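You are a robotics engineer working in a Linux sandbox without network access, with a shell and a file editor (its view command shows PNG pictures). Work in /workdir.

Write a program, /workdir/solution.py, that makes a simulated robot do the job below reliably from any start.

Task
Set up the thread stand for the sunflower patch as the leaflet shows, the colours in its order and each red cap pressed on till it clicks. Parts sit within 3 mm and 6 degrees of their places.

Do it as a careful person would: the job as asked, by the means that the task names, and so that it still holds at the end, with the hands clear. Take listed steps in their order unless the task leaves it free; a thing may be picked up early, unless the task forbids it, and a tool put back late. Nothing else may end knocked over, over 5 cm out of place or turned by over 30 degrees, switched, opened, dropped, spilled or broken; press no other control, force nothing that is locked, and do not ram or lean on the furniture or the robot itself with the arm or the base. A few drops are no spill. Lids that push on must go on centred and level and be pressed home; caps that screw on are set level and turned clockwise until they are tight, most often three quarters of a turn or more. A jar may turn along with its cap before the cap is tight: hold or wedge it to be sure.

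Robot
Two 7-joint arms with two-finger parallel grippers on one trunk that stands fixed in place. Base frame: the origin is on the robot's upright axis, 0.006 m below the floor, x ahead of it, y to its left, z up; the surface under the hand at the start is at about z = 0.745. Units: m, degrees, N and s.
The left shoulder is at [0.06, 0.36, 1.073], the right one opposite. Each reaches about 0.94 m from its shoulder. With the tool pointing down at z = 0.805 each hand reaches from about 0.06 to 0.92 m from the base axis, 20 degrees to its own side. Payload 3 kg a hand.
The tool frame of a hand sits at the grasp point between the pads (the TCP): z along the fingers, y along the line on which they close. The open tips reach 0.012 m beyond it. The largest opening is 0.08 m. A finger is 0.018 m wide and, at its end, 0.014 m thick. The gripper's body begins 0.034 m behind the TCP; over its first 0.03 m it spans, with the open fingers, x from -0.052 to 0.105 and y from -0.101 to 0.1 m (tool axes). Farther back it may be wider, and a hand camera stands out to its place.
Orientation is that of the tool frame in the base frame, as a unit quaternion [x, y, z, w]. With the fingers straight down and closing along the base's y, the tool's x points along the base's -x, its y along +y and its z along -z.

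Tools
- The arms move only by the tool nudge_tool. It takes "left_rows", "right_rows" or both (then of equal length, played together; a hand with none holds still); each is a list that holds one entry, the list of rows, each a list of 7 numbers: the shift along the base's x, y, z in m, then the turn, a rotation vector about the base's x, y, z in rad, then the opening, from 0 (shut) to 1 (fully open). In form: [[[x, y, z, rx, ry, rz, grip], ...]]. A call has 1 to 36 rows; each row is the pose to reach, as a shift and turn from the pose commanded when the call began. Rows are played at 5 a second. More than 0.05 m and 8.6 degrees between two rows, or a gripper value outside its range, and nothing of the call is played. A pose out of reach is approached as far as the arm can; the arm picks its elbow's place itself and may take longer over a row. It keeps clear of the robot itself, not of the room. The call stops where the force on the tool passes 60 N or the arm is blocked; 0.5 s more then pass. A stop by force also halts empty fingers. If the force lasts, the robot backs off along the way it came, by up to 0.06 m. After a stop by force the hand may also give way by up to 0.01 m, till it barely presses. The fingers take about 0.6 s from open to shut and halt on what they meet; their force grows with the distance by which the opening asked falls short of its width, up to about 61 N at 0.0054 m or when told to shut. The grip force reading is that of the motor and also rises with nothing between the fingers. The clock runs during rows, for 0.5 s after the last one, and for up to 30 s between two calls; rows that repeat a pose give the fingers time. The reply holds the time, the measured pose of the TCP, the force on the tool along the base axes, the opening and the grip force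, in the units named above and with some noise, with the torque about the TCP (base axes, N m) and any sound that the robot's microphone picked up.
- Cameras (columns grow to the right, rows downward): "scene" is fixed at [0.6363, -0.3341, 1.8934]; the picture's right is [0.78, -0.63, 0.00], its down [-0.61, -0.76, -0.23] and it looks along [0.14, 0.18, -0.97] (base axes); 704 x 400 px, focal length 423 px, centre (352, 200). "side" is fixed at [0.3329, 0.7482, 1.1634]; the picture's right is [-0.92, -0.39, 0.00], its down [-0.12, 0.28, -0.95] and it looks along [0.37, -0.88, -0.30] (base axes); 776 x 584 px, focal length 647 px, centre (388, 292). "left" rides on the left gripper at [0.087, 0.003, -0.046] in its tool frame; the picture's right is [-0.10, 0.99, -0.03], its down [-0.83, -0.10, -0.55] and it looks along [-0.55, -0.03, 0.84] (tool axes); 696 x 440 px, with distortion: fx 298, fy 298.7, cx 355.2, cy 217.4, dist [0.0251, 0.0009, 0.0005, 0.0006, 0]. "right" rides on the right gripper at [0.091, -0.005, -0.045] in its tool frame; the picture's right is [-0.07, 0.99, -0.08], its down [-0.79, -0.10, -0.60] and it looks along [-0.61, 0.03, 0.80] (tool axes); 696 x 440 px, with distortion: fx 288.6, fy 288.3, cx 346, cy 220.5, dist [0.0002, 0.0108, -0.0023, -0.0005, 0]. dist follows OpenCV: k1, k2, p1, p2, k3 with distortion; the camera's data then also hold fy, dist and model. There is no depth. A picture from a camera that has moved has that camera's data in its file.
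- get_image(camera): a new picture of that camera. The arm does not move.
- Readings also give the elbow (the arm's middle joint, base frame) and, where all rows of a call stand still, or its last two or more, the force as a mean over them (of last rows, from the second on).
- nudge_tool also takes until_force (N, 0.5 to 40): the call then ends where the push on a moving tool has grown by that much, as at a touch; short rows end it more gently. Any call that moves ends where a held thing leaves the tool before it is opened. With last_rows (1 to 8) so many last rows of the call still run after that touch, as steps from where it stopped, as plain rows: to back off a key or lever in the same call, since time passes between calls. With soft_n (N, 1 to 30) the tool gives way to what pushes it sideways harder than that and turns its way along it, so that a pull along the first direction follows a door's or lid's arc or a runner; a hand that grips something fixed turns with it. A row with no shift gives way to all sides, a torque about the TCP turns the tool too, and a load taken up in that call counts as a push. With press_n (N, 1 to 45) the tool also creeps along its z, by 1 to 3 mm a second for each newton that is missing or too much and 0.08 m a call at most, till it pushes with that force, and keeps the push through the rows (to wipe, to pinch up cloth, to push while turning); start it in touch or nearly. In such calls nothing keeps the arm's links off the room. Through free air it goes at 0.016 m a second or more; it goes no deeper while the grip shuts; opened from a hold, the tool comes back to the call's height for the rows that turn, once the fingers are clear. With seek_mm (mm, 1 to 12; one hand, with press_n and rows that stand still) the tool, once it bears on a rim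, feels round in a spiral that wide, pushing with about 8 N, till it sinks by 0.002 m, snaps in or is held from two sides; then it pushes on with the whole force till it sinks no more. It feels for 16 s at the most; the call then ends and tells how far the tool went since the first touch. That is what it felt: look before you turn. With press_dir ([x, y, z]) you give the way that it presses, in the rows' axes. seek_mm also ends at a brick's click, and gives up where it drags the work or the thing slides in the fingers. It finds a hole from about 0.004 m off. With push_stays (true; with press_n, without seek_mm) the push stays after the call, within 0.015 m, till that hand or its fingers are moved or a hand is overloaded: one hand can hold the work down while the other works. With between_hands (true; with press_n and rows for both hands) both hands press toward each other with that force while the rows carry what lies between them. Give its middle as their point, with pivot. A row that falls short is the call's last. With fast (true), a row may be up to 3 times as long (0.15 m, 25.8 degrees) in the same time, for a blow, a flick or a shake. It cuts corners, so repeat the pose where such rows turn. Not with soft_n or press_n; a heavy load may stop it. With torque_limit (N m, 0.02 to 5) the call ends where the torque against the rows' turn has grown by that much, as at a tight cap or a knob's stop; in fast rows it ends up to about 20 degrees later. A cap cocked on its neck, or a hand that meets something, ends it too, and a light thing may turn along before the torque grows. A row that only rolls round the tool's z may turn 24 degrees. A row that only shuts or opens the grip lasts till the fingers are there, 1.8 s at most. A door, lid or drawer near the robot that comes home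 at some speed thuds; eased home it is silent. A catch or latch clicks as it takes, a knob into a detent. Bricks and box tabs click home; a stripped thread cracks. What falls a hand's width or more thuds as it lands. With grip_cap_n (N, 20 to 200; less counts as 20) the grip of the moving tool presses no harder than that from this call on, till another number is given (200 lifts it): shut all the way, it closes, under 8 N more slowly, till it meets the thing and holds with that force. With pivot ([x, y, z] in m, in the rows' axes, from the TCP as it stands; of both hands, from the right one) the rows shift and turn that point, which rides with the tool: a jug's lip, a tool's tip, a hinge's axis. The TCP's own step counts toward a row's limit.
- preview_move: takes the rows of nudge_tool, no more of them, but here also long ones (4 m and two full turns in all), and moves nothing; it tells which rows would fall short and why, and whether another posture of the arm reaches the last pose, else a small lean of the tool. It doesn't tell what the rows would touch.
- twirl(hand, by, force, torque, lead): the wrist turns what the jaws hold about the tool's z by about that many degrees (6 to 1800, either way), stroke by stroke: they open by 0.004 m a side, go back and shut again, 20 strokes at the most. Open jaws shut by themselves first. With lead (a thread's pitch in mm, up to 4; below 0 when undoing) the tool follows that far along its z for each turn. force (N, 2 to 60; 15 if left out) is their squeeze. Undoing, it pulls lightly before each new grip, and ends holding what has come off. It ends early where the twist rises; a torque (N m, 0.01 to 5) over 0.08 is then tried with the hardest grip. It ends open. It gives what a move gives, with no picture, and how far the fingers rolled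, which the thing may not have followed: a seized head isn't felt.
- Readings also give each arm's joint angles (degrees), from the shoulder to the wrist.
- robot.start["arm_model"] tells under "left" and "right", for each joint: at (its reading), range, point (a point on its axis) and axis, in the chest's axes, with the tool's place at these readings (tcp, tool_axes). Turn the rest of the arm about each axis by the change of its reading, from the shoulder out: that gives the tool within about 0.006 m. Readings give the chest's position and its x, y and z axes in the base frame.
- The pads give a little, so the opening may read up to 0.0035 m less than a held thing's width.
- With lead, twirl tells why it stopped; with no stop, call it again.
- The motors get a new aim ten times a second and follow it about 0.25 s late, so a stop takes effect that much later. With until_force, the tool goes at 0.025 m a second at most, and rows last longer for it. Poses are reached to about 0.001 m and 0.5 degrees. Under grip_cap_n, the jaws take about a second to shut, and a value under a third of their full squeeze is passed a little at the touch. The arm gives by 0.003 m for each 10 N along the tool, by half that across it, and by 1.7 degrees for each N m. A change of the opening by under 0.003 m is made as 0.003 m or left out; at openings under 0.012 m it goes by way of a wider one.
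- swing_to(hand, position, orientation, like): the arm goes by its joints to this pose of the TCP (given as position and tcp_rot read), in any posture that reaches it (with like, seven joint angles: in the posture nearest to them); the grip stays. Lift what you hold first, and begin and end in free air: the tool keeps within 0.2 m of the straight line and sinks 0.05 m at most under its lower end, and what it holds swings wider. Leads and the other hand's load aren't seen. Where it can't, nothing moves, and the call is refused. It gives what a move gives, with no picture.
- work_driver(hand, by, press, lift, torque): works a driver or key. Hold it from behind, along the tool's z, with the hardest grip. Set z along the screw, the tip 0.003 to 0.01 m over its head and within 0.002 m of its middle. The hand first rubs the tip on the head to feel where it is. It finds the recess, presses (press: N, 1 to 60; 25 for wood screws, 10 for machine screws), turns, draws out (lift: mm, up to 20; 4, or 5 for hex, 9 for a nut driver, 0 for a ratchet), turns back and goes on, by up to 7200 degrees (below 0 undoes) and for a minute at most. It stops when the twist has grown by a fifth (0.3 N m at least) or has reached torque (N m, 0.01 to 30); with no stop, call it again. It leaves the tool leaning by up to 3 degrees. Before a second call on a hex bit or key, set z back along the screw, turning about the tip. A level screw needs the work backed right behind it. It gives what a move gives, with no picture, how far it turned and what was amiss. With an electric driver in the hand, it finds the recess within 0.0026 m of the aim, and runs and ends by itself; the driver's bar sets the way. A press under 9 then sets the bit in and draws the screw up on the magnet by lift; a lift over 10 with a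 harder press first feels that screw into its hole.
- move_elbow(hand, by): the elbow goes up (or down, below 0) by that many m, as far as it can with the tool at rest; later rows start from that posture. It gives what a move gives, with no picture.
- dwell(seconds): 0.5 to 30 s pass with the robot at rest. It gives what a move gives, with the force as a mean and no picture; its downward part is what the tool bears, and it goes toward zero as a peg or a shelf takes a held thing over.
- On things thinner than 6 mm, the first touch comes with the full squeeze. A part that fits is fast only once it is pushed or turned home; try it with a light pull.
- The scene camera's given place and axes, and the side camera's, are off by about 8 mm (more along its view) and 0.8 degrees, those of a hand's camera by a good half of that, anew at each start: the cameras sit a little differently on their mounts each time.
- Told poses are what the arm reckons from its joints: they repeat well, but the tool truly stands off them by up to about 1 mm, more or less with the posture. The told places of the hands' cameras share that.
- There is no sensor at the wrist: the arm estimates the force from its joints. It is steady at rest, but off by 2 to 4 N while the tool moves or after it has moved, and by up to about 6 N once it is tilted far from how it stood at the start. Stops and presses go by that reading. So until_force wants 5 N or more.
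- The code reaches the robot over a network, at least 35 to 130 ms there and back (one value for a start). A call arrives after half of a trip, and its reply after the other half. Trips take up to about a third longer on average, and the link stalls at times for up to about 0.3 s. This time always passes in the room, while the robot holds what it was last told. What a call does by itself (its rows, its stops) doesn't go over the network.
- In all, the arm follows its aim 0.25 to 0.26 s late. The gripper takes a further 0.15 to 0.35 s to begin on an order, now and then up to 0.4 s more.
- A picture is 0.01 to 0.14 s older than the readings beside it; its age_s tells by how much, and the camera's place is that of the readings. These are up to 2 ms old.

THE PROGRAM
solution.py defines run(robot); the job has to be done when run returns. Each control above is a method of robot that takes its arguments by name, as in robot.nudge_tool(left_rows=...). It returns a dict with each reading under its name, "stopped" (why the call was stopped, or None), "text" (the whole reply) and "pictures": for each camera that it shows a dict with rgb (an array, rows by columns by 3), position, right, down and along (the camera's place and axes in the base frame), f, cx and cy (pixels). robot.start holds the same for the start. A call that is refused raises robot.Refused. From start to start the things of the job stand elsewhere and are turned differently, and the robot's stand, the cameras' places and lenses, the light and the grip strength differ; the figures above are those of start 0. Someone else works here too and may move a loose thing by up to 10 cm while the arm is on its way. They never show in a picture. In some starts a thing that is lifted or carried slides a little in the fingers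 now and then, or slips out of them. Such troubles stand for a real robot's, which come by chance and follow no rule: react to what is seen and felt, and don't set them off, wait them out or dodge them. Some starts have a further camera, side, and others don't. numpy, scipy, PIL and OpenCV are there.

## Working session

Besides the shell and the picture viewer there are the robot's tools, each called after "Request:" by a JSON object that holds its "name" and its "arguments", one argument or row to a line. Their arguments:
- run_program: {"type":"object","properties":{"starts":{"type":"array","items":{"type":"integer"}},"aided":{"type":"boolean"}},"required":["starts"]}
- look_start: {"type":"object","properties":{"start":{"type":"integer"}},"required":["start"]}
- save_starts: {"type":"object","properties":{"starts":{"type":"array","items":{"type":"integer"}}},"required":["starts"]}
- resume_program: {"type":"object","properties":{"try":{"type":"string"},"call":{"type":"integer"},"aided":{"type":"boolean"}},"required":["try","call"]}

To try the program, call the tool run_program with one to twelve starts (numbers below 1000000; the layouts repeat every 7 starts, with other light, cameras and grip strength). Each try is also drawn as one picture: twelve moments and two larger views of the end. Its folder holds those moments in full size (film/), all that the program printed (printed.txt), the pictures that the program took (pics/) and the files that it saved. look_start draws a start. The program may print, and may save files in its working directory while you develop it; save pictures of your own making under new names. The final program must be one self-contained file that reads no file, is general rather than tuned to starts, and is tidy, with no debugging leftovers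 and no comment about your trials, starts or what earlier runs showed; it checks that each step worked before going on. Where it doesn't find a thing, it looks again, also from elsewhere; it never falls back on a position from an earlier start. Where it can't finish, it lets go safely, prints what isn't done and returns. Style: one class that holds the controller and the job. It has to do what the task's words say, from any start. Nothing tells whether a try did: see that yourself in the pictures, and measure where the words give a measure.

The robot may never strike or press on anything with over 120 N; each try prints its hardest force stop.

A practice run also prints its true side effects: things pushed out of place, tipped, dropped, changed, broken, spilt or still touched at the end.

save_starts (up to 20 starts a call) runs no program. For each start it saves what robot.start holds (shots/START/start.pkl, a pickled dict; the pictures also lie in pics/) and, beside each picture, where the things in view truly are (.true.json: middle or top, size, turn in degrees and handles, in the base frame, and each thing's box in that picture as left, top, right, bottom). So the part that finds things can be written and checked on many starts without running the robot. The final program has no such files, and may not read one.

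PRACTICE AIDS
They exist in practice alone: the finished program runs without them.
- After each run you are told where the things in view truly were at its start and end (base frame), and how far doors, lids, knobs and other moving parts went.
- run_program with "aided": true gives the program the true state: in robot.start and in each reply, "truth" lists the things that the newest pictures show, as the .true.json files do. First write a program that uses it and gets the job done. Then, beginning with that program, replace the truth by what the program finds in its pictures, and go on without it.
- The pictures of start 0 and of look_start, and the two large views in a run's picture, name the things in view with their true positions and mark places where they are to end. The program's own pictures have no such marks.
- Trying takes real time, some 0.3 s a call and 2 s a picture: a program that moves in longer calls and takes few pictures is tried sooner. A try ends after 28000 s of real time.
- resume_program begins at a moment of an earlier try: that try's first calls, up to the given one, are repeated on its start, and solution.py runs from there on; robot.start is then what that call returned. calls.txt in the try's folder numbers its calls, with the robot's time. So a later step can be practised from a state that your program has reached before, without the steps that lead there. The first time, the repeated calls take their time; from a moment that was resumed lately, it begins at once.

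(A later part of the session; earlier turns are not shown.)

```bash
cd /workdir && cat src/60_handle.py src/90_run.py dev/tail.py
```

```text
    # ------------------------------------------------------------ planning

    def best_pose(self, arm, hold, p, R, gap, rise, fall=0.0):
        """Cost, pose and early release of the best way to have a held thing at a place.

        gap: the fingers' room on each side; rise: the way in and out; fall: how far it may slide home alone.
        """
        poses = hand_poses(arm, hold, p, R)
        costs = strain(arm, np.vstack([poses, shifted(poses, rise * UP)])).reshape(2, -1).max(0)
        costs += abs(poses[:, 3] - bearing(p - arm.points[0]) - 20 * arm.side) / 250
        obstacles = surface(*self.others(hold.thing))
        obstacles = obstacles[span(obstacles, p) < 0.4]
        best = np.inf, None, 0.0
        for i in np.argsort(costs):
            for early in np.arange(0, fall + 1e-6, 4 * MM):
                if costs[i] + 15 * early >= best[0]:
                    break
                room = clearance(arm, shifted(poses[i:i + 1], early * UP), thickness(hold.thing) + 2 * gap, obstacles)[0]
                cost = costs[i] + 15 * early + (6 * MM / room) ** 2 if room > 4.5 * MM else np.inf
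                if cost < best[0]:
                    best = cost, poses[i], early
        return best

    def pick_pose(self, arm, hold, p, R):
        return self.best_pose(arm, hold, p, R, PICK_GAP, HOVER)

    def place_pose(self, arm, hold, place):
        """Cost, pose, early release and the thing's tilt. A bar out of reach goes on a little tilted."""
        fall = {"seat": place.depth - 0.02, "reel": 0.012}.get(hold.thing.kind, 0) if place.depth else 0
        away = np.sign(place.carrier.R[0, 1])
        options = []
        for tilt in (0, 2, 4, 6, 9) if hold.thing.kind == "bar" and place.depth else (0,):
            R = turn([np.radians(away * tilt), 0, 0])
            cost, pose, early = self.best_pose(arm, hold, spot(place.carrier, *place.at), place.carrier.R @ R,
                                               RELEASE_GAP, place.depth + 0.03, fall)
            options.append(SimpleNamespace(cost=cost + tilt / 3, pose=pose, early=early, tilt=R))
        return min(options, key=lambda option: option.cost)

    def plan(self, thing, place, posed=None):
        """The arm, hold and pose with which to take a thing so as to bring it to a place, or None."""
        posed, options = posed or thing, []
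        for arm, (hold, cost) in itertools.product(self.arms, holds(thing)):
            pick_cost, pose, _ = self.pick_pose(arm, hold, posed.p, posed.R)
            cost += pick_cost + 0.25 * (arm is not self.working)
            if cost < min((option.cost for option in options), default=np.inf):
                cost += self.place_pose(arm, hold, place).cost
                if cost < np.inf:
                    options.append(SimpleNamespace(cost=cost, arm=arm, hold=hold, pose=pose, place=place))
        return min(options, key=lambda option: option.cost, default=None)

    def occupant(self, place):
        return next((t for t in self.things if t.place and t.place.carrier is place.carrier
                     and t.place.at == place.at), None)

    def stopovers(self, thing):
        """Places where a thing may be set down for a while, the best for both arms first."""
        if thing.kind == "mast":
            places = [place for carrier in (*self.all_of("block"), self.stand) for place in places_on(carrier, "mast")]
            return [place for place in places if not self.occupant(place)]
        obstacles = surface(*self.others(thing))
        spots = np.array([(x, y, self.table) for x in np.arange(0.5, 0.9, 0.03) for y in np.arange(-0.45, 0.46, 0.03)
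                          if cv2.pointPolygonTest(self.work_area, (x, y), False) > 0])
        options = []
        for p, yaw in itertools.product(spots, (90, 60, 120) if thing.kind == "bar" else (0,)):
            ground = altered(thing, p=p, R=yawed(yaw), kind="table")
            length = np.linspace(-1, 1, 7) * KIT.bar_x if thing.kind == "bar" else [0]
            room = min(span(obstacles, spot(ground, x)).min() for x in length)
            if room > 0.045:
                options.append((span(p, [0.66, 0, 0]) - 2 * min(room, 0.1), ground))
        return [SimpleNamespace(carrier=ground, at=(0, 0, 0), depth=0)
                for _, ground in sorted(options, key=lambda option: option[0])[:24:2]]

    def plan_stopover(self, thing, place):
        """The first leg of a way on which the thing is set down once and taken anew, or None."""
        for stop in self.stopovers(thing):
            there = altered(thing, p=spot(stop.carrier, *stop.at), R=stop.carrier.R)
            first = self.plan(thing, place, there) and self.plan(thing, stop)
            if first:
                return first
        return None

    # ------------------------------------------------------------ keeping track of things

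    def update(self, thing, seen):
        """Takes over where a thing was seen on the ground plan; what sits on it goes along."""
        change = seen.R @ thing.R.T
        thing.p, thing.R = flat(seen.p) + thing.p * UP, yawed(bearing(change[:, 0])) @ thing.R
        for part in self.things:
            if part.place and part.place.carrier is thing:
                part.p, part.R = spot(thing, *part.place.at), thing.R

    def occluders(self, shot, thing):
        return self.others(thing) + [carried(arm.held, shot.p, shot.R) for arm in self.arms if arm.held]

    def measure(self, shot, thing):
        """A thing as a picture shows it at or very near its known place."""
        others = self.occluders(shot, thing)
        turns = thing.kind in ("stand", "bar", "block") or lean(thing) % 180 > 10
        return fit([shot], slide(shot, thing, others, 3 * MM), others, (3, 3, 0.7, 0.1, 0.1, 2 * turns, 0), (4, 3, 2))

    def all_in_place(self, shot, wanted):
        """Measures the things around a wanted one, and searches for those that have gone; tells if none has."""
        gone = []
        for thing in self.others():
            if not thing.place and thing.kind != "leaflet" and span(surface(thing), wanted.p).min() < 0.12:
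                seen = self.measure(shot, thing)
                if thing is wanted or seen.support < 0.65: self.note("measure", thing.kind, (seen.p - thing.p) / MM, seen.support, seen.share)
                if seen.share > 0.5 or thing is wanted:
                    if seen.support > 0.55:
                        self.update(thing, seen)
                    elif seen.support < 0.4 or thing is wanted:
                        gone.append(thing)
        for thing in gone:
            self.find_again(thing, [shot])
        return not gone

    def recognise(self, shots, thing):
        """A missing thing as the pictures show it, or None."""
        others, found = self.others(thing), []
        for z in (self.table, spot(self.stand, z=KIT.plate_h)[2]):
            for seen in detect(shots, thing.kind, z, self.size, others):
                seen = fit(shots, seen, others, freedom_on_table(thing.kind))
                shares = thread_shares(shots, seen, others) if thing.kind == "reel" else None
                right = shares is None or list(THREADS)[colour_gaps(shares).argmin()] == thing.colour
                self.note("candidate", seen.p, seen.support, right)
                if right and seen.support > 0.6:
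                    found.append(seen)
        return max(found, key=lambda seen: seen.support - span(seen.p, thing.p), default=None)

    def find_again(self, thing, shots=()):
        """Looks for a thing that was moved or has fallen: where it was last, then all around."""
        shots = list(shots)
        views = [(0, 0, 0.3, 0.4, 0), (0, 0, 0.3, 0, 0.5), (0, 0, 0.35, 0, -0.5), (-0.12, 0, 0.4, 0, 0),
                 (0, 0.2, 0.4, 0.3, 0), (0, -0.2, 0.4, 0.3, 0), (0.12, 0, 0.45, 0.6, 0)]
        for x, y, distance, *direction in views:
            shot = self.look_at(flat(thing.p) + [x, y, self.table], distance, np.array([*direction, -1]))
            shots += [shot] if shot else []
            seen = len(shots) > 1 and self.recognise(shots[-3:], thing)
            if seen:
                self.note("found again", thing.kind, thing.p, seen.p, lean(seen))
                thing.p, thing.R = seen.p, seen.R
                self.update(thing, seen)
                return
        raise RuntimeError(f"a {thing.kind} was lost and not found again")

    def measure_hold(self, arm, shot):
        """Finds how the held thing sits in the fingers now: it may have slid."""
        thing = carried(arm.held, shot.p, shot.R)
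        freedom = 2, 0.5, 2, 0.3, 2, 0.3, 0
        seen = fit([shot], thing, [], freedom, (3, 2, 2), shot.p, shot.R)
        first = seen
        for tip in (0, 5, -5, 10, -10):
            R = turn(np.radians(tip) * shot.R[:, 1])
            guess = slide(shot, altered(thing, p=shot.p + R @ (thing.p - shot.p), R=R @ thing.R), [], 0.011, shot.R.T[::2])
            guess = fit([shot], guess, [], freedom, (6, 4, 2, 2), shot.p, shot.R)
            if guess.support > seen.support + 0.08:
                seen = guess
        hold = altered(hold_of(seen, shot.p, shot.R), thing=arm.held.thing)
        self.note("hold", thing.kind, (seen.p - thing.p) / MM, np.degrees(Rotation.from_matrix(hold.R @ arm.held.R.T).as_rotvec()), first.support, seen.support, seen.share)
        arm.held = hold

    # ------------------------------------------------------------ taking and putting

    def rise(self, arm, by):
        self.glide(arm, shifted(arm.aim, by * UP), 0.012)

    def still_holding(self, arm):
        """Tells whether the thing is in the fingers; if it has slipped out, it is searched for."""
        if arm.held and self.width(arm) < 0.5 * thickness(arm.held.thing):
            thing, now = arm.held.thing, self.measured(arm)
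            self.note("LOST", thing.kind, now)
            thing.p = flat(carried(arm.held, now[:3], attitude(now)).p) + self.table * UP
            arm.held, arm.opening = None, FULL_OPENING
            self.rise(arm, 0.05)
            self.find_again(thing)
        return arm.held is not None

    def take(self, plan):
        """Takes a thing up; tells whether it is in the hand."""
        arm, thing = plan.arm, plan.hold.thing
        arm.opening = thickness(thing) + 2 * PICK_GAP
        self.travel(arm, shifted(plan.pose, HOVER * UP))
        if not self.all_in_place(self.look(arm), thing.place.carrier if thing.place else thing):
            return False
        pose = nearest_pose(plan.hold, thing.p, thing.R, plan.pose)
        above = shifted(pose, (HOVER - 0.01) * UP)
        if self.play(arm, line(arm.aim, above, 5 * MM) + line(above, pose, 5 * MM), until_force=9):
            self.set_fingers(arm, 0, grip_cap_n=40)
            self.note("gripped", thing.kind, self.width(arm) / MM, thickness(thing) / MM, (self.measured(arm) - pose)[:3] / MM)
            if 0.7 < self.width(arm) / thickness(thing) < 1.15:
                now = self.measured(arm)
                arm.held = hold_of(thing, now[:3], attitude(now))
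                arm.held.p[1] = 0
                depth, thing.place = thing.place.depth if thing.place else 0, None
                self.glide(arm, shifted(arm.aim, (depth + 0.02) * UP), 6 * MM)
                return self.still_holding(arm)
            self.set_fingers(arm, max(thickness(thing), self.width(arm)) + 2 * PICK_GAP)
        self.rise(arm, HOVER)
        return False

    def let_go(self, arm):
        self.set_fingers(arm, max(thickness(arm.held.thing), self.width(arm)) + 2 * RELEASE_GAP)
        arm.held = None
        self.rise(arm, 0.05)

    def aim_at(self, arm, place):
        """Brings the held thing over its place and measures both in one picture. Gives the way in, or None."""
        for _ in range(3):
            way = self.place_pose(arm, arm.held, place)
            if way.pose is None:
                break
            view = shifted(way.pose, (place.depth + 0.022) * UP)
            if arm.held.thing.kind == "bar" and place.depth:  # it would hide the stand
                view = shifted(view, 0.03 * yawed(view[3])[:, 0] - 0.08 * place.carrier.R[:, 1] + 0.01 * UP)
            self.travel(arm, view)
            if not self.still_holding(arm):
                break
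            shot, carrier = self.look(arm), place.carrier
            self.measure_hold(arm, shot)
            if place.depth:
                carrier = self.measure(shot, place.carrier)
                self.note("measure", carrier.kind, (carrier.p - place.carrier.p) / MM, carrier.support, carrier.share)
                if carrier.support < 0.55:
                    self.find_again(place.carrier)
                    continue
                self.update(place.carrier, carrier)
            pose = nearest_pose(arm.held, spot(carrier, *place.at), carrier.R @ way.tilt, way.pose)
            if np.linalg.norm(pose[:3] - way.pose[:3]) < 3 * MM and abs(pose - way.pose)[3:].max() < 3:
                return altered(way, pose=pose)
        return None

    def lower(self, arm, place, way):
        """Lowers the held thing into its place, feeling for the hole if it meets a rim; tells whether it went in."""
        def at(height):
            return shifted(way.pose, height * UP)

        def left():
            return self.measured(arm)[2] - way.pose[2] - way.early

        above, end = at(place.depth + 4 * MM), at(way.early or -1 * MM)
        inside = at(max(place.depth - 7 * MM, 0))
        over = at(max(arm.aim[2] - way.pose[2] - 4 * MM, place.depth + 0.01))
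        self.play(arm, line(arm.aim, over, 0.015) + line(over, above, 7 * MM))
        self.note("above", (self.measured(arm) - above)[:3] / MM)
        if self.still_holding(arm):
            self.play(arm, line(above, inside, 1.5 * MM) + line(inside, end, 3.5 * MM), until_force=9)
        self.note("down", left() / MM, "of", place.depth / MM, "early", way.early / MM, (self.measured(arm) - way.pose)[:2] / MM)
        return self.still_holding(arm) and left() < 4 * MM

    def press_home(self, arm):
        """Presses straight down, ever harder, till the cap clicks; tells whether it did."""
        for force in (25, 35, 45):
            self.play(arm, [arm.aim] * 7, press_n=force, press_dir=[0, 0, -1])
            if "snap" in self.readings["text"] or "click" in self.readings["text"]:
                return True
        return False

    def put(self, arm, place):
        """Puts the held thing in a place; tells whether the hand is empty afterwards."""
        thing = arm.held.thing
        for _ in range(4):
            way = self.aim_at(arm, place)
            if way is None or self.lower(arm, place, way) or not arm.held:
                break
            self.rise(arm, way.pose[2] + place.depth + 0.02 - arm.aim[2])
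            way = None
        if way and arm.held:
            if thing.kind == "cap" and place.depth:
                thing.clicked = self.press_home(arm)
                self.note("pressed", thing.clicked, (self.measured(arm) - way.pose)[:3] / MM)
            self.let_go(arm)
            thing.p, thing.R, thing.place = spot(place.carrier, *place.at), place.carrier.R, place if place.depth else None
            seen = fit([self.look(arm)], thing, self.others(thing), (1, 1, 5, 1, 1, 0, 0))
            self.note("placed", thing.kind, (seen.p - thing.p) / MM, lean(seen), seen.support, seen.share)
        return arm.held is None

    def mount(self, kind, place, colour):
        """Gets a part of a kind into its place on the stand."""
        for _ in range(8):
            if self.occupant(place):
                return
            parts = [t for t in self.all_of(kind) if not any(t is done for done in self.mounted)
                     and (kind != "reel" or t.colour == colour)]
            parts.sort(key=lambda t: -t.p[1])
            plans = (planner(thing, place) for planner in (self.plan, self.plan_stopover) for thing in parts)
            plan = next(filter(None, plans), None)
            if plan is None:
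                raise RuntimeError(f"no {kind} is within reach")
            self.note("plan", kind, place.at[0], plan.arm.hand, plan.cost, plan.pose, "" if plan.place is place else "STOPOVER")
            if self.take(plan) and not self.put(plan.arm, plan.place):
                if not any(self.put(plan.arm, stop) for stop in self.stopovers(plan.hold.thing)):
                    break
        raise RuntimeError(f"a {kind} would not go into its place")

    def run(self):
        shots = self.survey()
        self.name_reels(shots)
        order = self.read_leaflet(shots)
        for kind in ("seat", "reel", "cap", "mast", "bar"):
            for place, colour in zip(places_on(self.stand, kind), order):
                self.mount(kind, place, colour)
                self.mounted.append(self.occupant(place))
        for arm in self.arms:
            self.park(arm)


def run(robot):
    ThreadStandJob(robot).run()


# ---- development hooks
import pickle as _pk, time as _tm, traceback as _tb, copy as _cp
np.set_printoptions(suppress=True,linewidth=250,precision=4)
def _fmt(w):
    if isinstance(w,(float,np.floating)): return '%.4f'%w
    return str(w).replace('np.float64','').replace('array','')
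class _Spy:
    def __init__(s,r,log): s._r=r; s._log=log; s.start=r.start; s.Refused=r.Refused; s.n=0
    def __getattr__(s,name):
        def f(**k):
            s.n+=1
            try: rep=getattr(s._r,name)(**k)
            except s._r.Refused as e:
                s._log('  #%d %s REFUSED %s'%(s.n,name,e)); raise
            if name!='get_image':
                h=k.get('hand') or ('left' if 'left_rows' in k else 'right')
                extra=[l for l in rep['text'].split('\n') if not l.startswith(('left_','right_','chest','time_s')) and 'joints allow' not in l]
                rows=k.get(h+'_rows',[[[0]*7]])[0]
                s._log('  #%d %s %s t=%s n=%d d=%s %s -> %s F%s w%s/%s q%s %s %s'%(s.n,name[:5],h[0],rep.get('time_s'),len(rows),np.round(np.array(rows[-1][:3])*1000,1),{a:b for a,b in k.items() if 'rows' not in a} or '',rep.get(h+'_position'),rep.get(h+'_contact_force'),rep.get(h+'_gripper_width'),rep.get(h+'_grasp_force'),[int(q) for q in rep.get(h+'_joint angles',[])],rep['stopped'] or '',extra or ''))
            s.truth=rep.get('truth')
            return rep
        return f
def run(robot):
    fh=open('log.txt','w'); recs=[]; t0=_tm.process_time()
    def log(*w): fh.write(' '.join(_fmt(x) for x in w)+'\n'); fh.flush()
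    spy=_Spy(robot,log)
    class Dev(ThreadStandJob):
        def note(self,*w): log('[%d]'%(_tm.process_time()-t0),*w)
        def look(self,arm):
            s=super().look(arm)
            state={k:v for k,v in vars(self).items() if k not in('robot','readings')}
            recs.append(_pk.dumps(dict(n=spy.n,shot=altered(s,rgb=None),state=state,truth=spy.truth)))
            log('  #%d look %s'%(spy.n,arm.hand)); return s
    try:
        job=Dev(spy)
        if '_experiment' in globals(): _experiment(job)
        else: job.run()
    except Exception:
        log(_tb.format_exc()); print(_tb.format_exc()[-300:])
    _pk.dump(recs,open('recs.pkl','wb')); log('cpu',_tm.process_time()-t0)
```

```bash
cd /workdir && cat src/30_vision.py src/35_detect.py
```

```text
# ---------------------------------------------------------------- measuring in pictures

def make_shot(picture, hand=None):
    """A picture with its camera. 'fingers' lists what of the robot is in the way."""
    axes = Rotation.from_matrix(np.stack([picture[k] for k in ("right", "down", "along")], 1)).as_matrix()
    return SimpleNamespace(
        rgb=cv2.GaussianBlur(np.asarray(picture["rgb"], np.float32), (0, 0), 0.8), hand=hand,
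        eye=np.array(picture["position"], float), axes=axes, dist=picture.get("dist", np.zeros(5)),
        focal=np.array([picture["f"], picture.get("fy", picture["f"])]),
        centre=np.array([picture["cx"], picture["cy"]]) - 0.5, fingers=[], slack=7 * MM)


def distort(shot, xy):
    k1, k2, p1, p2, k3 = shot.dist
    x, y = np.moveaxis(np.clip(xy, -3, 3), -1, 0)
    r2 = np.minimum(x * x + y * y, 3.5)
    gain = 1 + r2 * (k1 + r2 * (k2 + r2 * k3))
    return np.stack([x * gain + 2 * p1 * x * y + p2 * (r2 + 2 * x * x),
                     y * gain + 2 * p2 * x * y + p1 * (r2 + 2 * y * y)], -1)


def project(shot, points):
    seen = (points - shot.eye) @ shot.axes
    return distort(shot, seen[..., :2] / np.maximum(seen[..., 2:], 1e-4)) * shot.focal + shot.centre


def rays(shot, pixels):
    goal = (pixels - shot.centre) / shot.focal
    xy = goal
    for _ in range(8):
        xy = xy + 0.85 * (goal - distort(shot, xy))
    return np.concatenate([xy, np.ones_like(xy[..., :1])], -1) @ shot.axes.T


def at_height(shot, pixels, z):
    ray = rays(shot, pixels)
    return shot.eye + ray * (z - shot.eye[2]) / np.minimum(ray[..., 2:], -1e-3)


def in_frame(shot, pixels, border=3):
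    return ((pixels >= border) & (pixels <= np.array(shot.rgb.shape[1::-1]) - 1 - border)).all(-1)


def sample(image, pixels):
    grid = np.asarray(pixels, np.float32)
    values = cv2.remap(image, grid.reshape(len(grid), -1, 2), None, cv2.INTER_LINEAR, borderMode=cv2.BORDER_REPLICATE)
    return values.reshape(grid.shape[:-1] + image.shape[2:])


def in_sight(shot, points, others=()):
    return (in_frame(shot, project(shot, points)) & ~hidden(shot.eye, points, shot.fingers, shot.slack)
            & ~hidden(shot.eye, points, others, 1.5 * MM))


def visible_outline(shot, thing, others):
    """The part of a thing's outline that a picture shows, with its pixels and their outward normals."""
    columns = outline(thing, shot.eye)
    own = ~hidden(shot.eye, columns[0], [thing], -0.3 * MM)
    shown = own & in_sight(shot, columns[0], others)
    points, tangent, outward, tone, weight = (column[shown] for column in columns)
    pixels = project(shot, points)
    normal = unit(project(shot, points + 1e-4 * tangent) - pixels)[:, ::-1] * [1, -1]
    normal *= np.sign(((project(shot, points + 1e-4 * outward) - pixels) * normal).sum(1))[:, None]
    return SimpleNamespace(shot=shot, points=points, pixels=pixels, normal=normal, tone=tone, weight=weight,
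                           share=shown.sum() / max(own.sum(), 1))


def contrast(step, tone):
    """How well colour steps (inside less outside; points first, colours last) agree with the tones."""
    shape = (len(tone),) + (1,) * (step.ndim - 2)
    return np.where((tone == ANY).reshape(shape), 0.6 * np.linalg.norm(step, axis=-1),
                    (step * TONES[tone].reshape(shape + (3,))).sum(-1))


def slide(shot, thing, others, reach, plane=((1, 0, 0), (0, 1, 0))):
    """The thing shifted in a plane, by up to reach, to where its outline agrees best with the picture."""
    edge = visible_outline(shot, thing, others)
    if len(edge.points) < 12:
        return thing
    middle = edge.points.mean(0)
    step = max(1.3 * np.linalg.norm(middle - shot.eye) / shot.focal[0], reach / 18)
    ticks = np.arange(-int(reach / step), int(reach / step) + 1) * step
    shifts = np.array(list(itertools.product(ticks, ticks))) @ plane
    keep = slice(None, None, 1 + len(edge.points) // 150)
    pixels = project(shot, edge.points[keep, None] + shifts)
    across = edge.normal[keep, None] * step * shot.focal[0] / np.linalg.norm(middle - shot.eye)
    strength = contrast(sample(shot.rgb, pixels - across) - sample(shot.rgb, pixels + across), edge.tone[keep])
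    return altered(thing, p=thing.p + shifts[(strength / (abs(strength) + 20)).mean(0).argmax()])


def find_edges(shot, thing, others, reach):
    """For each outline point: how many pixels outward the picture's edge lies, and how clear it is."""
    edge = visible_outline(shot, thing, others)
    if len(edge.points) < 6:
        return None
    ticks = np.arange(-reach - 1.5, reach + 1.51, 0.5)
    line = edge.pixels[:, None] + ticks[:, None] * edge.normal[:, None]
    along = edge.normal[:, None, ::-1] * [1, -1]
    profile = sum(sample(shot.rgb, line + t * along) for t in (-1, 0, 1)) / 3
    strength = contrast(profile[:, :-4] - profile[:, 4:], edge.tone)
    before, here, after, ticks = strength[:, :-2], strength[:, 1:-1], strength[:, 2:], ticks[3:-3]
    merit = np.where((here >= before) & (here > after), np.maximum(here, 0), 0) * np.exp(-0.7 * (ticks / reach) ** 2)
    best = np.arange(len(merit)), merit.argmax(1)
    bend = np.minimum(before[best] - 2 * here[best] + after[best], -1e-6)
    edge.offset = ticks[best[1]] + np.clip(0.25 * (before[best] - after[best]) / bend, -0.25, 0.25)
    edge.clear = np.where(merit[best] > 0, np.clip((here[best] - 2.5) / 10, 0, 1), 0)
    edge.slope = np.stack([((project(shot, edge.points + 1e-4 * axis) - edge.pixels) * edge.normal).sum(1) / 1e-4
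                           for axis in np.eye(3)], 1)
    return edge


def robust_solve(jacobian, offset, weight, stiffness, drift, width):
    """The step that explains most offsets, with a prior that pulls the drift so far back to zero."""
    step = np.zeros(jacobian.shape[1])
    for scale in np.geomspace(max(width, 0.5), max(width / 6, 0.4), 6):
        w = weight / (1 + ((offset - jacobian @ step) / scale) ** 2) ** 2
        step = np.linalg.solve(jacobian.T @ (jacobian * w[:, None]) + np.diag(stiffness),
                               jacobian.T @ (w * offset) - stiffness * drift)
    return step


def fit(shots, thing, others, freedom, reaches=(5, 3, 2), pivot=None, frame=None):
    """The thing fitted to the pictures' edges; 'support' is the share of its outline that found an edge.

    freedom: expected shift (mm) along and turn (degrees) about the frame's axes, and change of size (%).
    """
    frame = np.eye(3) if frame is None else frame
    pivot = thing.p if pivot is None else pivot
    sigma = np.concatenate([np.multiply(freedom[:3], MM), np.radians(freedom[3:6]), [freedom[6] / 100]])
    drift = np.zeros(7)
    thing = altered(thing, support=0.0, share=0.0)
    for reach in reaches:
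        edges = [e for e in (find_edges(shot, thing, others, reach) for shot in shots) if e]
        if not edges:
            break
        slope, points, offset, clear, weight = (np.concatenate([getattr(e, name) for e in edges])
                                                for name in ("slope", "points", "offset", "clear", "weight"))
        arm = points - pivot
        jacobian = np.hstack([slope @ frame, np.cross(arm, slope) @ frame, (arm * slope).sum(1)[:, None]])
        step = robust_solve(jacobian, offset, clear * weight, (sigma + 1e-8) ** -2, drift, reach)
        drift += step
        R = turn(frame @ step[3:6])
        found = (abs(offset - jacobian @ step) < 1.0) * np.minimum(3 * clear, 1)
        thing = altered(thing, p=pivot + frame @ step[:3] + R @ (thing.p - pivot) * (1 + step[6]), R=R @ thing.R,
                        size=thing.size * (1 + step[6]), support=np.average(found, weights=weight),
                        share=max(e.share for e in edges))
        pivot = pivot + frame @ step[:3]
    return thing


# ---------------------------------------------------------------- finding things

def blobs(shot, tone):
    """Contours of the patches of a tone, over a range of thresholds."""
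    red, green, blue = np.moveaxis(shot.rgb, 2, 0)
    grey = (red + green + blue) / 3
    measure, levels = {
        LIGHT: (grey, range(70, 250, 12)),
        DARK: (-grey, range(-150, -20, 12)),
        RED: ((red - green) / (red + green + 20), (0.18, 0.28, 0.4)),
        WOOD: ((red - blue) / (red + blue + 20), (0.2, 0.27, 0.34, 0.42)),
    }[tone]
    for level in levels:
        mask = cv2.morphologyEx((measure > level).astype(np.uint8), cv2.MORPH_OPEN, np.ones((3, 3)))
        contours, nesting = cv2.findContours(mask, cv2.RETR_CCOMP, cv2.CHAIN_APPROX_SIMPLE)
        for i, contour in enumerate(contours):
            if nesting[0, i, 3] < 0 and 40 < cv2.contourArea(contour) < 0.6 * mask.size:
                yield contour[:, 0].astype(np.float32)


def bar_guesses(shot, table, size):
    """Where a picture has two dark dots with the bar's four eyes between them."""
    grey = shot.rgb.mean(2) + 10
    depth = 1 - grey / cv2.morphologyEx(grey, cv2.MORPH_CLOSE, np.ones((21, 21)))
    dots = []
    for level in (0.25, 0.45):
        for contour in cv2.findContours((depth > level).astype(np.uint8), cv2.RETR_LIST, cv2.CHAIN_APPROX_NONE)[0]:
            if 5 < len(contour) < 80:
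                rim = at_height(shot, contour[:, 0], table + KIT.bar_h * MM * size)
                radii = span(rim, rim.mean(0)) / MM
                if radii.min() > 0.8 and radii.max() < 7.5:
                    dots.append(flat(rim.mean(0)) + table * UP)
    eyes = 0.5 + (np.arange(4)[:, None] - 1.5 + [0, -0.25, 0.25, 0.5]) * KIT.eye_pitch / (2 * KIT.socket_x)
    found = []
    for a, b in itertools.combinations(dots, 2):
        scale = span(a, b) / (2 * KIT.socket_x * MM)
        if abs(scale / size - 1) < 0.07 and all(span((a + b) / 2, t.p) > 6 * MM for t in found):
            shade = sample(grey, project(shot, a + eyes[..., None] * (b - a) + KIT.bar_h * MM * size * UP))
            if (shade[:, 0] < 0.92 * shade[:, 1:].min(1)).sum() >= 3 and shade[:, 1:].std() < 0.15 * shade.mean():
                found.append(make("bar", (a + b) / 2, yawed(bearing(b - a)), scale))
    return found


def guesses(shot, kind, table, size):
    """Where patches in a picture have about the size and form of an upright thing."""
    if kind == "bar":
        return bar_guesses(shot, table, size)
    tone, length, width, z, fill = {
        "stand": (LIGHT, KIT.plate_x, KIT.plate_y, KIT.plate_h, (0.75, 1)),
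        "reel": (LIGHT, KIT.reel_r, KIT.reel_r, KIT.reel_h, (0.68, 0.88)),
        "seat": (DARK, KIT.seat_r, KIT.seat_r, KIT.seat_h / 2, (0.68, 0.88)),
        "cap": (RED, KIT.cap_r, KIT.cap_r, KIT.cap_h / 2, (0.66, 0.92)),
        "block": (WOOD, KIT.block_x, KIT.block_y, KIT.block_h / 2, (0.6, 1)),
    }[kind]
    wanted = 2 * size * np.array([length, width])
    spare = 34 if kind == "block" else 14
    found = []
    for contour in blobs(shot, tone):
        plan = (at_height(shot, contour, table + z * MM * size)[:, :2] / MM).astype(np.float32)
        centre, sides, angle = cv2.minAreaRect(plan)
        if sides[0] < sides[1]:
            sides, angle = sides[::-1], angle + 90
        if ((sides > 0.88 * wanted - 4) & (sides < 1.08 * wanted + spare)).all():
            p = np.array([centre[0] * MM, centre[1] * MM, table])
            if fill[0] < cv2.contourArea(plan) / np.prod(sides) <= fill[1] and all(span(p, t.p) > 6 * MM for t in found):
                found += [make(kind, p, yawed(angle + flip), size) for flip in ((0, 180) if kind == "stand" else (0,))]
    return found


def freedom_on_table(kind):
    return 8, 8, 0.3, 0, 0, 4 * (kind in ("stand", "bar", "block")), 0


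def detect(shots, kind, table, size, others=()):
    """The things of a kind that stand on the table, best first: seen very clearly, or in several pictures."""
    groups = []
    for shot in shots:
        for guess in guesses(shot, kind, table, size):
            seen = fit([shot], slide(shot, guess, others, 8 * MM), others, freedom_on_table(kind))
            if seen.support > 0.55 and seen.share > 0.5:
                group = next((g for g in groups if span(g[0][1].p, seen.p) < 0.02), None)
                if group is None:
                    groups.append(group := [])
                group.append((id(shot), seen))
    ranked = []
    for group in groups:
        by_shot = dict(sorted(group, key=lambda entry: entry[1].support))
        if len(by_shot) > 1 or any(t.support > 0.85 and t.share > 0.75 for t in by_shot.values()):
            ranked.append((sum(t.support for t in by_shot.values()), max(by_shot.values(), key=lambda t: t.support)))
    return [altered(thing, size=size) for _, thing in sorted(ranked, key=lambda entry: -entry[0])]


def table_height(shots, near):
    """The height at which the pictures, laid on a level plane, agree best."""
    plan = np.stack(np.meshgrid(np.arange(0.5, 0.95, 0.004), np.arange(-0.55, 0.55, 0.004), [0]), -1)[:, :, 0]
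    heights = near + np.arange(-0.06, 0.07, 0.004)
    agreement = []
    for z in heights:
        layers = []
        for shot in shots:
            pixels = project(shot, plan + z * UP)
            layer = np.log(sample(shot.rgb, pixels) + 20)
            layer -= cv2.GaussianBlur(layer, (0, 0), 3)
            layers.append(np.clip(layer, -0.15, 0.15) * in_frame(shot, pixels)[..., None])
        agreement.append((np.sum(layers, 0) ** 2).sum() - np.square(layers).sum())
    return heights[np.argmax(agreement)] - KIT.seat_h * MM


def remount(shot, mount_error):
    """Sets a hand picture's camera to its told place, corrected by the mount's shift and turn."""
    shot.eye = shot.told_eye + shot.R @ mount_error[:3]
    shot.axes = turn(shot.R @ mount_error[3:]) @ shot.told_axes


def adjust(shots, things, mount_errors):
    """Refines the cameras' mounts, the things' places, their size and the table's height, all at once."""
    first_thing = 14
    first_shot = first_thing + 3 * len(things)
    sigma = np.concatenate([([5 * MM] * 3 + [0.01] * 3) * 2, [0.03, 0.05], [0.03, 0.03, 0.1] * len(things),
                            [0.3 * MM] * 3 * len(shots)])
    drift = np.zeros(len(sigma))
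    for rough in (True, True, False, False):
        rows, offsets, weights = [], [], []
        for (i, shot), (j, thing) in itertools.product(enumerate(shots), enumerate(things)):
            others = [t for t in things if t is not thing]
            seen = thing
            if rough:
                seen = fit([shot], slide(shot, thing, others, 0.015), others, freedom_on_table(thing.kind))
            edge = find_edges(shot, seen, others, 3 if rough else 2)
            if edge and edge.share > 0.4 and seen.support > 0.4:
                row = np.zeros((len(edge.points), len(sigma)))
                k = 6 * list(SIDE).index(shot.hand)
                row[:, k:k + 3] = -edge.slope @ shot.R
                row[:, k + 3:k + 6] = -np.cross(edge.points - shot.eye, edge.slope) @ shot.R
                row[:, 12] = edge.slope[:, 2]
                row[:, 13] = ((edge.points - seen.p) * edge.slope).sum(1)
                k = first_thing + 3 * j
                row[:, k:k + 2] = edge.slope[:, :2]
                row[:, k + 2] = np.cross(edge.points - seen.p, edge.slope)[:, 2]
                row[:, first_shot + 3 * i:first_shot + 3 * i + 3] = -edge.slope
                rows.append(row)
                offsets.append(edge.offset + edge.slope @ (seen.p - thing.p)
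                               + row[:, k + 2] * np.radians(bearing((seen.R @ thing.R.T)[:, 0])))
                weights.append(edge.clear * edge.weight)
        step = robust_solve(np.vstack(rows), np.concatenate(offsets), np.concatenate(weights), sigma ** -2, drift,
                            18 if rough else 2)
        drift[:first_shot] += step[:first_shot]
        for hand, change in zip(SIDE, step[:12].reshape(2, 6)):
            mount_errors[hand] += change
        for shot in shots:
            remount(shot, mount_errors[shot.hand])
        for thing, (x, y, yaw) in zip(things, step[first_thing:first_shot].reshape(-1, 3)):
            thing.p, thing.R = thing.p + [x, y, step[12]], turn(yaw * UP) @ thing.R
            thing.size *= 1 + step[13]


def colour_gaps(shares):
    """How far colours (shares of white) lie from each thread colour. Glare adds grey, which doesn't count."""
    tint = np.asarray(shares)[..., None, :] @ [[1, 0], [-0.5, 0.866], [-0.5, -0.866]]
    hue, chroma = np.transpose(list(THREADS.values()))
    return (wrap(bearing(tint) - hue) / 35) ** 2 + np.log((np.linalg.norm(tint, axis=-1) + 0.005) / chroma) ** 2


def thread_shares(shots, reel, others):
    """The colour of a reel's thread as shares of its white flange, or None if no picture shows it."""
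    ring = np.array([yawed(angle)[:, 0] for angle in range(0, 360, 15)])
    wall = np.array([spot(reel, *(out[:2] * KIT.thread_r), z) for z in (15, 25, 35, 45) for out in ring])
    top = np.array([spot(reel, *(out[:2] * 12), KIT.reel_h) for out in ring])
    shares = []
    for shot in shots:
        facing = (unit(shot.eye - wall) * np.tile(ring @ reel.R.T, (4, 1))).sum(1) > 0.25
        shown, top_shown = facing & in_sight(shot, wall, others), in_sight(shot, top, others)
        if shown.any() and top_shown.any():
            white = np.median(sample(shot.rgb, project(shot, top[top_shown])), 0)
            shares += list(sample(shot.rgb, project(shot, wall[shown])) / white)
    return np.median(shares, 0) if len(shares) >= 8 else None


def leaflet_guesses(shot, table):
    """Leaflets that would stand on a long straight edge of a large light patch."""
    for contour in blobs(shot, LIGHT):
        if cv2.contourArea(contour) < 5000:
            continue
        corners = at_height(shot, cv2.approxPolyDP(contour, 3, True)[:, 0], table)
        for a, b in zip(corners, np.roll(corners, -1, 0)):
            size = span(a, b) / (KIT.leaflet_w * MM)
            if 0.8 < size < 1.2 and a[1] - b[1] > 0.15:
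                slope = turn([np.radians(KIT.leaflet_slope), 0, 0])
                yield make("leaflet", (a + b) / 2, yawed(bearing(b - a)) @ slope, size)


def read_order(shot, leaflet, others):
    """The colours that a picture of the leaflet shows from left to right, and their misfit."""
    page = np.array([KIT.leaflet_w, KIT.leaflet_h])
    middles = (np.array(list(DRAWN_REELS.values()))[:, None] + np.arange(4)[:, None] * DRAWN_STEP - [0.5, 0]) * page
    patch = np.array(list(itertools.product((-2, 0, 2), (-2, 0, 2))))

    def on_page(xy):
        return leaflet.p + xy @ leaflet.R[:, :2].T * MM * leaflet.size

    shown = in_sight(shot, on_page(middles.reshape(-1, 2)), others).reshape(-1, 4).all(1)
    if not shown.any():
        return None, np.inf
    middles = middles[shown]
    white = np.percentile(sample(shot.rgb, project(shot, on_page(middles[:, :, None] + 16 * patch))), 70, axis=(1, 2))
    readings = []
    for shift in itertools.product(range(-6, 7, 2), repeat=2):
        colours = sample(shot.rgb, project(shot, on_page(middles[:, :, None] + patch + shift)))
        gaps = colour_gaps(np.median(colours, 2) / white[:, None]).mean(0)
        places, threads = linear_sum_assignment(gaps)
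        readings.append(([list(THREADS)[i] for i in threads], gaps[places, threads].max()))
    return min(readings, key=lambda reading: reading[1])


def find_leaflet(shots, table, others, hints=()):
    """The leaflet whose drawings read best in any of the pictures, with its 'order' and 'misfit'."""
    found = []
    for shot in shots:
        tried = []
        for guess in [*hints, *leaflet_guesses(shot, table)]:
            if all(span(guess.p, p) > 4 * MM for p in tried):
                tried.append(guess.p)
                leaflet = fit([shot], guess, others, (20, 20, 1, 0.5, 0.5, 3, 3), (10, 6, 3, 2))
                leaflet.order, leaflet.misfit = read_order(shot, leaflet, others)
                if leaflet.support > 0.5 and leaflet.misfit < 0.7:
                    found.append(leaflet)
    return min(found, key=lambda t: t.misfit, default=None)
```

```bash
cd /workdir && cat dev/lib.py dev/world.py dev/brief.sh dev/zoom.py dev/held.py dev/mont.py; ls runs; tail -30 runs/006_start2/log.txt | cut -c1-220
```

```text
import glob,pickle,sys,json,time
sys.path.insert(0,'/workdir/dev')
from mont import mont
for _f in sorted(glob.glob('/workdir/src/*.py')): pass
exec(compile(''.join(open(f).read() for f in sorted(glob.glob('/workdir/src/*.py'))),'/workdir/final.py','exec'))
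np.set_printoptions(suppress=True,linewidth=200,precision=4)
def draw(shot,things,scale=2,others=None,crop=None,fingers=False):
    im=cv2.resize(np.clip(shot.rgb[:,:,::-1],0,255).astype(np.uint8),None,fx=scale,fy=scale,interpolation=cv2.INTER_CUBIC)
    for t in things:
        e=visible_outline(shot,t,[o for o in (things if others is None else others) if o is not t])
        for u in e.pixels: cv2.circle(im,tuple(np.round(((u+.5)*scale-.5)*16).astype(int)),12,(255,0,255) if t.kind!='cap' else (0,255,0),-1,cv2.LINE_AA,4)
    if fingers:
        for f in shot.fingers:
            f=altered(f,shape=[altered(s,tone=0) for s in f.shape])
            for u in project(shot,outline(f,shot.eye)[0]): cv2.circle(im,tuple(np.round((u+.5)*scale-.5).astype(int)),1,(0,255,255),-1)
    if crop is not None:
        c,w=crop; u=((project(shot,np.array(c))+.5)*scale).astype(int); w=int(w*scale)
        im=cv2.getRectSubPix(im,(2*w,2*w),(float(u[0]),float(u[1])))
    return im
def recs(run):
    if not run.startswith('/'): run=sorted(glob.glob('/workdir/runs/'+run))[-1]
    R=[pickle.loads(b) for b in pickle.load(open(run+'/recs.pkl','rb'))]
    F=sorted([f for f in glob.glob(run+'/pics/*.png') if not f.split('/')[-1].startswith('000_') and ('left' in f or 'right' in f)],key=lambda f:int(f.split('/')[-1].split('_')[0]))
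    assert len(F)==len(R),(len(F),len(R))
    out=[]
    for r,f in zip(R,F):
        r['shot'].rgb=cv2.GaussianBlur(cv2.imread(f)[:,:,::-1].astype(np.float32),(0,0),0.8); r['file']=f
        out.append(SimpleNamespace(**r,**r['state']))
    return out
def truth(n):
    out={}
    for f in glob.glob(f'/workdir/shots/{n}/pics/*.true.json'):
        for o in json.load(open(f))['things']: out[o['name'],tuple(o['centre'])]=o
    return list(out.values())
import sys; sys.path.insert(0,'/workdir/dev')
from lib import *
def world(n):
    d=pickle.load(open(f'/workdir/shots/{n}/start.pkl','rb'))
    job=ThreadStandJob(SimpleNamespace(start=d)); T=truth(n)
    st=[t for t in T if 'base' in t['name']][0]; job.table=z=st['foot_top_z'][0]; job.size=s=st['size'][0]/.26
    for t in T:
        k={'base':'stand'}.get(t['name'].split()[-1],t['name'].split()[-1])
        job.things.append(make(k,[*t['centre'][:2],t['foot_top_z'][0]],yawed(t['yaw']),s,place=None,colour=t['name'].split()[0]))
    job.stand=job.all_of('stand')[0]
    a,b=[m.p for m in job.all_of('mast')]
    job.things.append(make('block',[*((a+b)/2)[:2],z],yawed(bearing(b-a)),s,place=None))
    sh=[make_shot(d['pictures'][c]) for c in('scene','side') if c in d['pictures']]
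    for r in detect(sh[:1],'reel',z,s):
        if all(span(r.p,t.p)>0.035 for t in job.all_of('reel')): job.things.append(altered(r,place=None,colour=None))
    L=find_leaflet(sh,z,[]); job.things.append(altered(L,place=None)); job.order=L.order
    return job
if __name__=='__main__':
  for n in map(int,sys.argv[1:]):
    job=world(n); print('start',n,[(k,len(job.all_of(k))) for k in SHAPES])
    if n==0:
        for arm in job.arms:
          for y in (.18,.4,.05): print(strain(arm,np.array([job.view_pose(arm,np.array([x,(y+o)*arm.side,.745]),d,h*arm.side,p) for x,o,d,h,p in [(0.78, 0, 0.45, 175, 5), (0.62, 0.12, 0.38, 95, 25), (0.74, 0, 0.36, 10, 30)]])))
    for kind in ('seat','reel','cap','mast','bar'):
        for i,place in enumerate(places_on(job.stand,kind)):
            c=[t for t in job.all_of(kind) if t.place is None and (kind!='reel' or t.colour==job.order[i])]
            if not c: print('  none',kind); continue
            t=max(c,key=lambda t:t.p[1]); t0=time.time()
            pl=job.plan(t,place); t0=time.time()-t0
            if pl:
                c2,p2,e=job.place_pose(pl.arm,pl.hold,place)
                print('  %-4s %d %-5s cost %.2f (place %.2f) pitch %3.0f head %4.0f -> %4.0f early %2.0f off %.0f  t%.1f'%(kind,i,pl.arm.hand,pl.cost,c2,pl.pose[4],pl.pose[3],p2[3],e*1000,span(pl.pose[:3],t.p)*1000,t0))
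            else: print('  %-4s %d RELAY'%(kind,i),t.p[:2],spot(job.stand,*place.at)[:2],[(a.hand[0],round(min(job.pick_pose(a,h,t.p,t.R)[0] for h,_ in holds(t)),2),round(min(job.place_pose(a,h,place)[0] for h,_ in holds(t)),2)) for a in job.arms])
            t.p=spot(job.stand,*place.at); t.R=job.stand.R; t.place=place
#!/bin/bash
# compact view of a run's log
for d in "$@"; do echo "== $d"; python3 - $d <<'P'
import sys,re
out=[]
for l in open(sys.argv[1]+'/log.txt'):
    l=l.rstrip()
    if l.startswith('  #'):
        m=re.search(r'q\[[-0-9, ]*\] (.*)$',l)
        if 'REFUSED' in l: out.append('\n   !'+l[:200])
        elif m and m.group(1).strip():
            t=m.group(1); F=re.search(r'F(\[.*?\])',l).group(1)
            if 'force on the tool changed' in t: t='touch'+(' '+re.search(r'heard[^\']*',t).group(0) if 'heard' in t else '')
            out.append(' <'+l.split()[0]+' '+t.strip()[:110]+(F if 'snap' in t else '')+'>')
        continue
    l=re.sub(r'^\[\d+\] ','',l); l=re.sub(r'(\d\.\d)\d+',r'\1',l) if l.split()[:1] in (['down'],['gripped'],['pressed']) else re.sub(r'(\d\.\d\d)\d+',r'\1',l) if not l.startswith(('calib','found','LOST','cand')) else l
    l=re.sub(r' +',' ',l).replace('[ ','[')
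    k=l.split()[0] if l.split() else ''
    if k in('stock','above','table','reel','leaflet','pressed'): continue
    if k=='calibrated': l=l[:25]
    if k=='measure':
        if float(l.split()[-2])>0.65: continue
    if k=='gripped': l='w'+l.split()[2]
    if k=='down': l='down '+l.split()[1]
    if k=='plan': w=l.replace('[','').replace(']','').split(); l='\n'+' '.join(w[1:5]+[w[8].split('.')[0],w[9].split('.')[0]]+w[11:])
    if k in('hold','placed'): l=re.sub(r'(\[[^\]]*\])',lambda m:re.sub(r'(\d\.\d)\d+',r'\1',m.group(1)),' '.join([k]+l.split()[2:]))
    out.append(' '+l)
print(''.join(out))
P
done
import sys; sys.path.insert(0,'dev')
from lib import *
R={r.n:r for r in recs(sys.argv[1])}; ims=[]
for a in sys.argv[2:]:
    r=R[int(a)]; s=r.shot; raw=cv2.imread(r.file); u=project(s,s.p-0.012*UP)
    ims.append(cv2.resize(cv2.getRectSubPix(raw,(230,230),(u[0],min(u[1],325))),None,fx=2,fy=2,interpolation=cv2.INTER_CUBIC))
mont(ims,3)
import sys; sys.path.insert(0,'dev')
from lib import *
R=recs(sys.argv[1]); ims=[]
for r in R:
    arm=[a for a in r.arms if a.hand==r.shot.hand][0]
    if arm.held and arm.held.thing.kind in sys.argv[2].split(','):
        s=r.shot; t=carried(arm.held,s.p,s.R)
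        f=fit([s], t, [], (3, 0.3, 3, 0.3, 3, 0.3, 0), (6, 4, 2, 2), s.p, s.R)
        oth=[x for x in r.things if x is not arm.held.thing and x.kind!='leaflet']
        im=draw(s,[f]+oth,2,crop=(spot(f,0,0,25 if t.kind=='reel' else 0),115),fingers=True); cv2.putText(im,str(r.n),(5,20),0,.6,(0,255,255)); ims.append(im)
mont(ims[:6] if len(sys.argv)<4 else [ims[int(i)] for i in sys.argv[3].split(',')],3)
import sys,cv2,numpy as np
def mont(ims,cols=2,out='/workdir/v/a.jpg',scale=1):
    ims=[cv2.resize(i,None,fx=scale,fy=scale,interpolation=cv2.INTER_CUBIC if scale>1 else cv2.INTER_AREA) if scale!=1 else i for i in ims]
    H=max(i.shape[0] for i in ims);W=max(i.shape[1] for i in ims)
    rows=(len(ims)+cols-1)//cols
    M=np.zeros((rows*H,cols*W,3),np.uint8)
    for k,i in enumerate(ims):
        if i.ndim==2: i=np.dstack([i]*3)
        M[k//cols*H:k//cols*H+i.shape[0],k%cols*W:k%cols*W+i.shape[1]]=i
    cv2.imwrite(out,M,[cv2.IMWRITE_JPEG_QUALITY,90])
if __name__=='__main__':
    mont([cv2.imread(f) for f in sys.argv[3:]],int(sys.argv[1]),scale=float(sys.argv[2]))
002_start0
003_start0
003_start7
004_start1
004_start10
004_start13
004_start4
005_start0
006_start1
006_start2
006_start3
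  #91 look left
[24] measure reel [0.1356 0.1529 0.1435] 0.8909 1.0000
  #92 nudge l t=213.2 n=14 d=[  0.1   0.2 -60. ] {'until_force': 9} -> [0.7288, 0.3121, 0.7799] F[-0.7, -0.9, 1.8] w0.0495/0.1 q[-8, 43, 10, 107, -47, 14, -126]  
  #93 nudge l t=215.1 n=2 d=[0. 0. 0.] {'grip_cap_n': 40} -> [0.7288, 0.3122, 0.7799] F[-0.8, -0.8, 1.7] w0.0345/26.8 q[-8, 43, 10, 107, -47, 14, -126]  
[24] gripped reel 34.5000 39.1458 [ 0.0069 -0.3193  0.0237]
  #94 nudge l t=216.6 n=4 d=[ 0.  0. 20.]  -> [0.7282, 0.3124, 0.7996] F[-1.6, -1.1, 1.7] w0.0345/27.0 q[-10, 40, 12, 108, -45, 15, -127]  
  #95 nudge l t=222.2 n=23 d=[  56.9 -367.5  101.5]  -> [0.786, -0.0551, 0.902] F[-1.3, -1.0, 1.7] w0.0345/26.7 q[20, 61, 21, 54, -38, 55, -122]  
  #96 look left
[25] hold reel [ 0.0789 -0.0974  0.726 ] [ 0.0154 -0.2989  0.0058] 0.8507 0.8507 0.4673
[25] measure stand [-0.7496  0.1699  0.1734] 0.9206 0.4421
  #97 nudge l t=223.8 n=4 d=[ -1.1   0.3 -18.7]  -> [0.7848, -0.0543, 0.8835] F[0.1, -1.1, 2.8] w0.0345/26.6 q[20, 62, 20, 54, -39, 53, -121]  
[25] above [0.271  0.4966 0.7336]
  #98 nudge l t=229.0 n=23 d=[ -0.   -0.1 -63.1] {'until_force': 9} -> [0.7846, -0.0549, 0.8196] F[-0.6, 0.1, 2.0] w0.0345/27.0 q[21, 69, 19, 51, -40, 49, -120]  
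[25] down -0.1715 of 70.9949 early 12.0000 [ 0.071  -0.1034]
  #99 nudge l t=230.4 n=2 d=[0. 0. 0.]  -> [0.7846, -0.0548, 0.8196] F[-1.2, -0.7, 2.1] w0.0455/0.1 q[21, 69, 19, 51, -40, 49, -121]  
  #100 nudge l t=232.0 n=5 d=[ 0.  0. 50.]  -> [0.7847, -0.0546, 0.869] F[-1.3, 0.5, 1.9] w0.0455/0.0 q[20, 63, 20, 54, -39, 52, -122]  
  #101 look left
[25] placed reel [-0.1843 -0.1438  0.9369] 0.0848 0.9178 0.8333
Traceback (most recent call last):
  File "solution.py", line 1413, in run
    else: job.run()
          ~~~~~~~^^
  File "solution.py", line 1367, in run
    self.mount(kind, place, colour)
    ~~~~~~~~~~^^^^^^^^^^^^^^^^^^^^^
  File "solution.py", line 1354, in mount
    raise RuntimeError(f"no {kind} is within reach")
RuntimeError: no reel is within reach

cpu 34.8264
```

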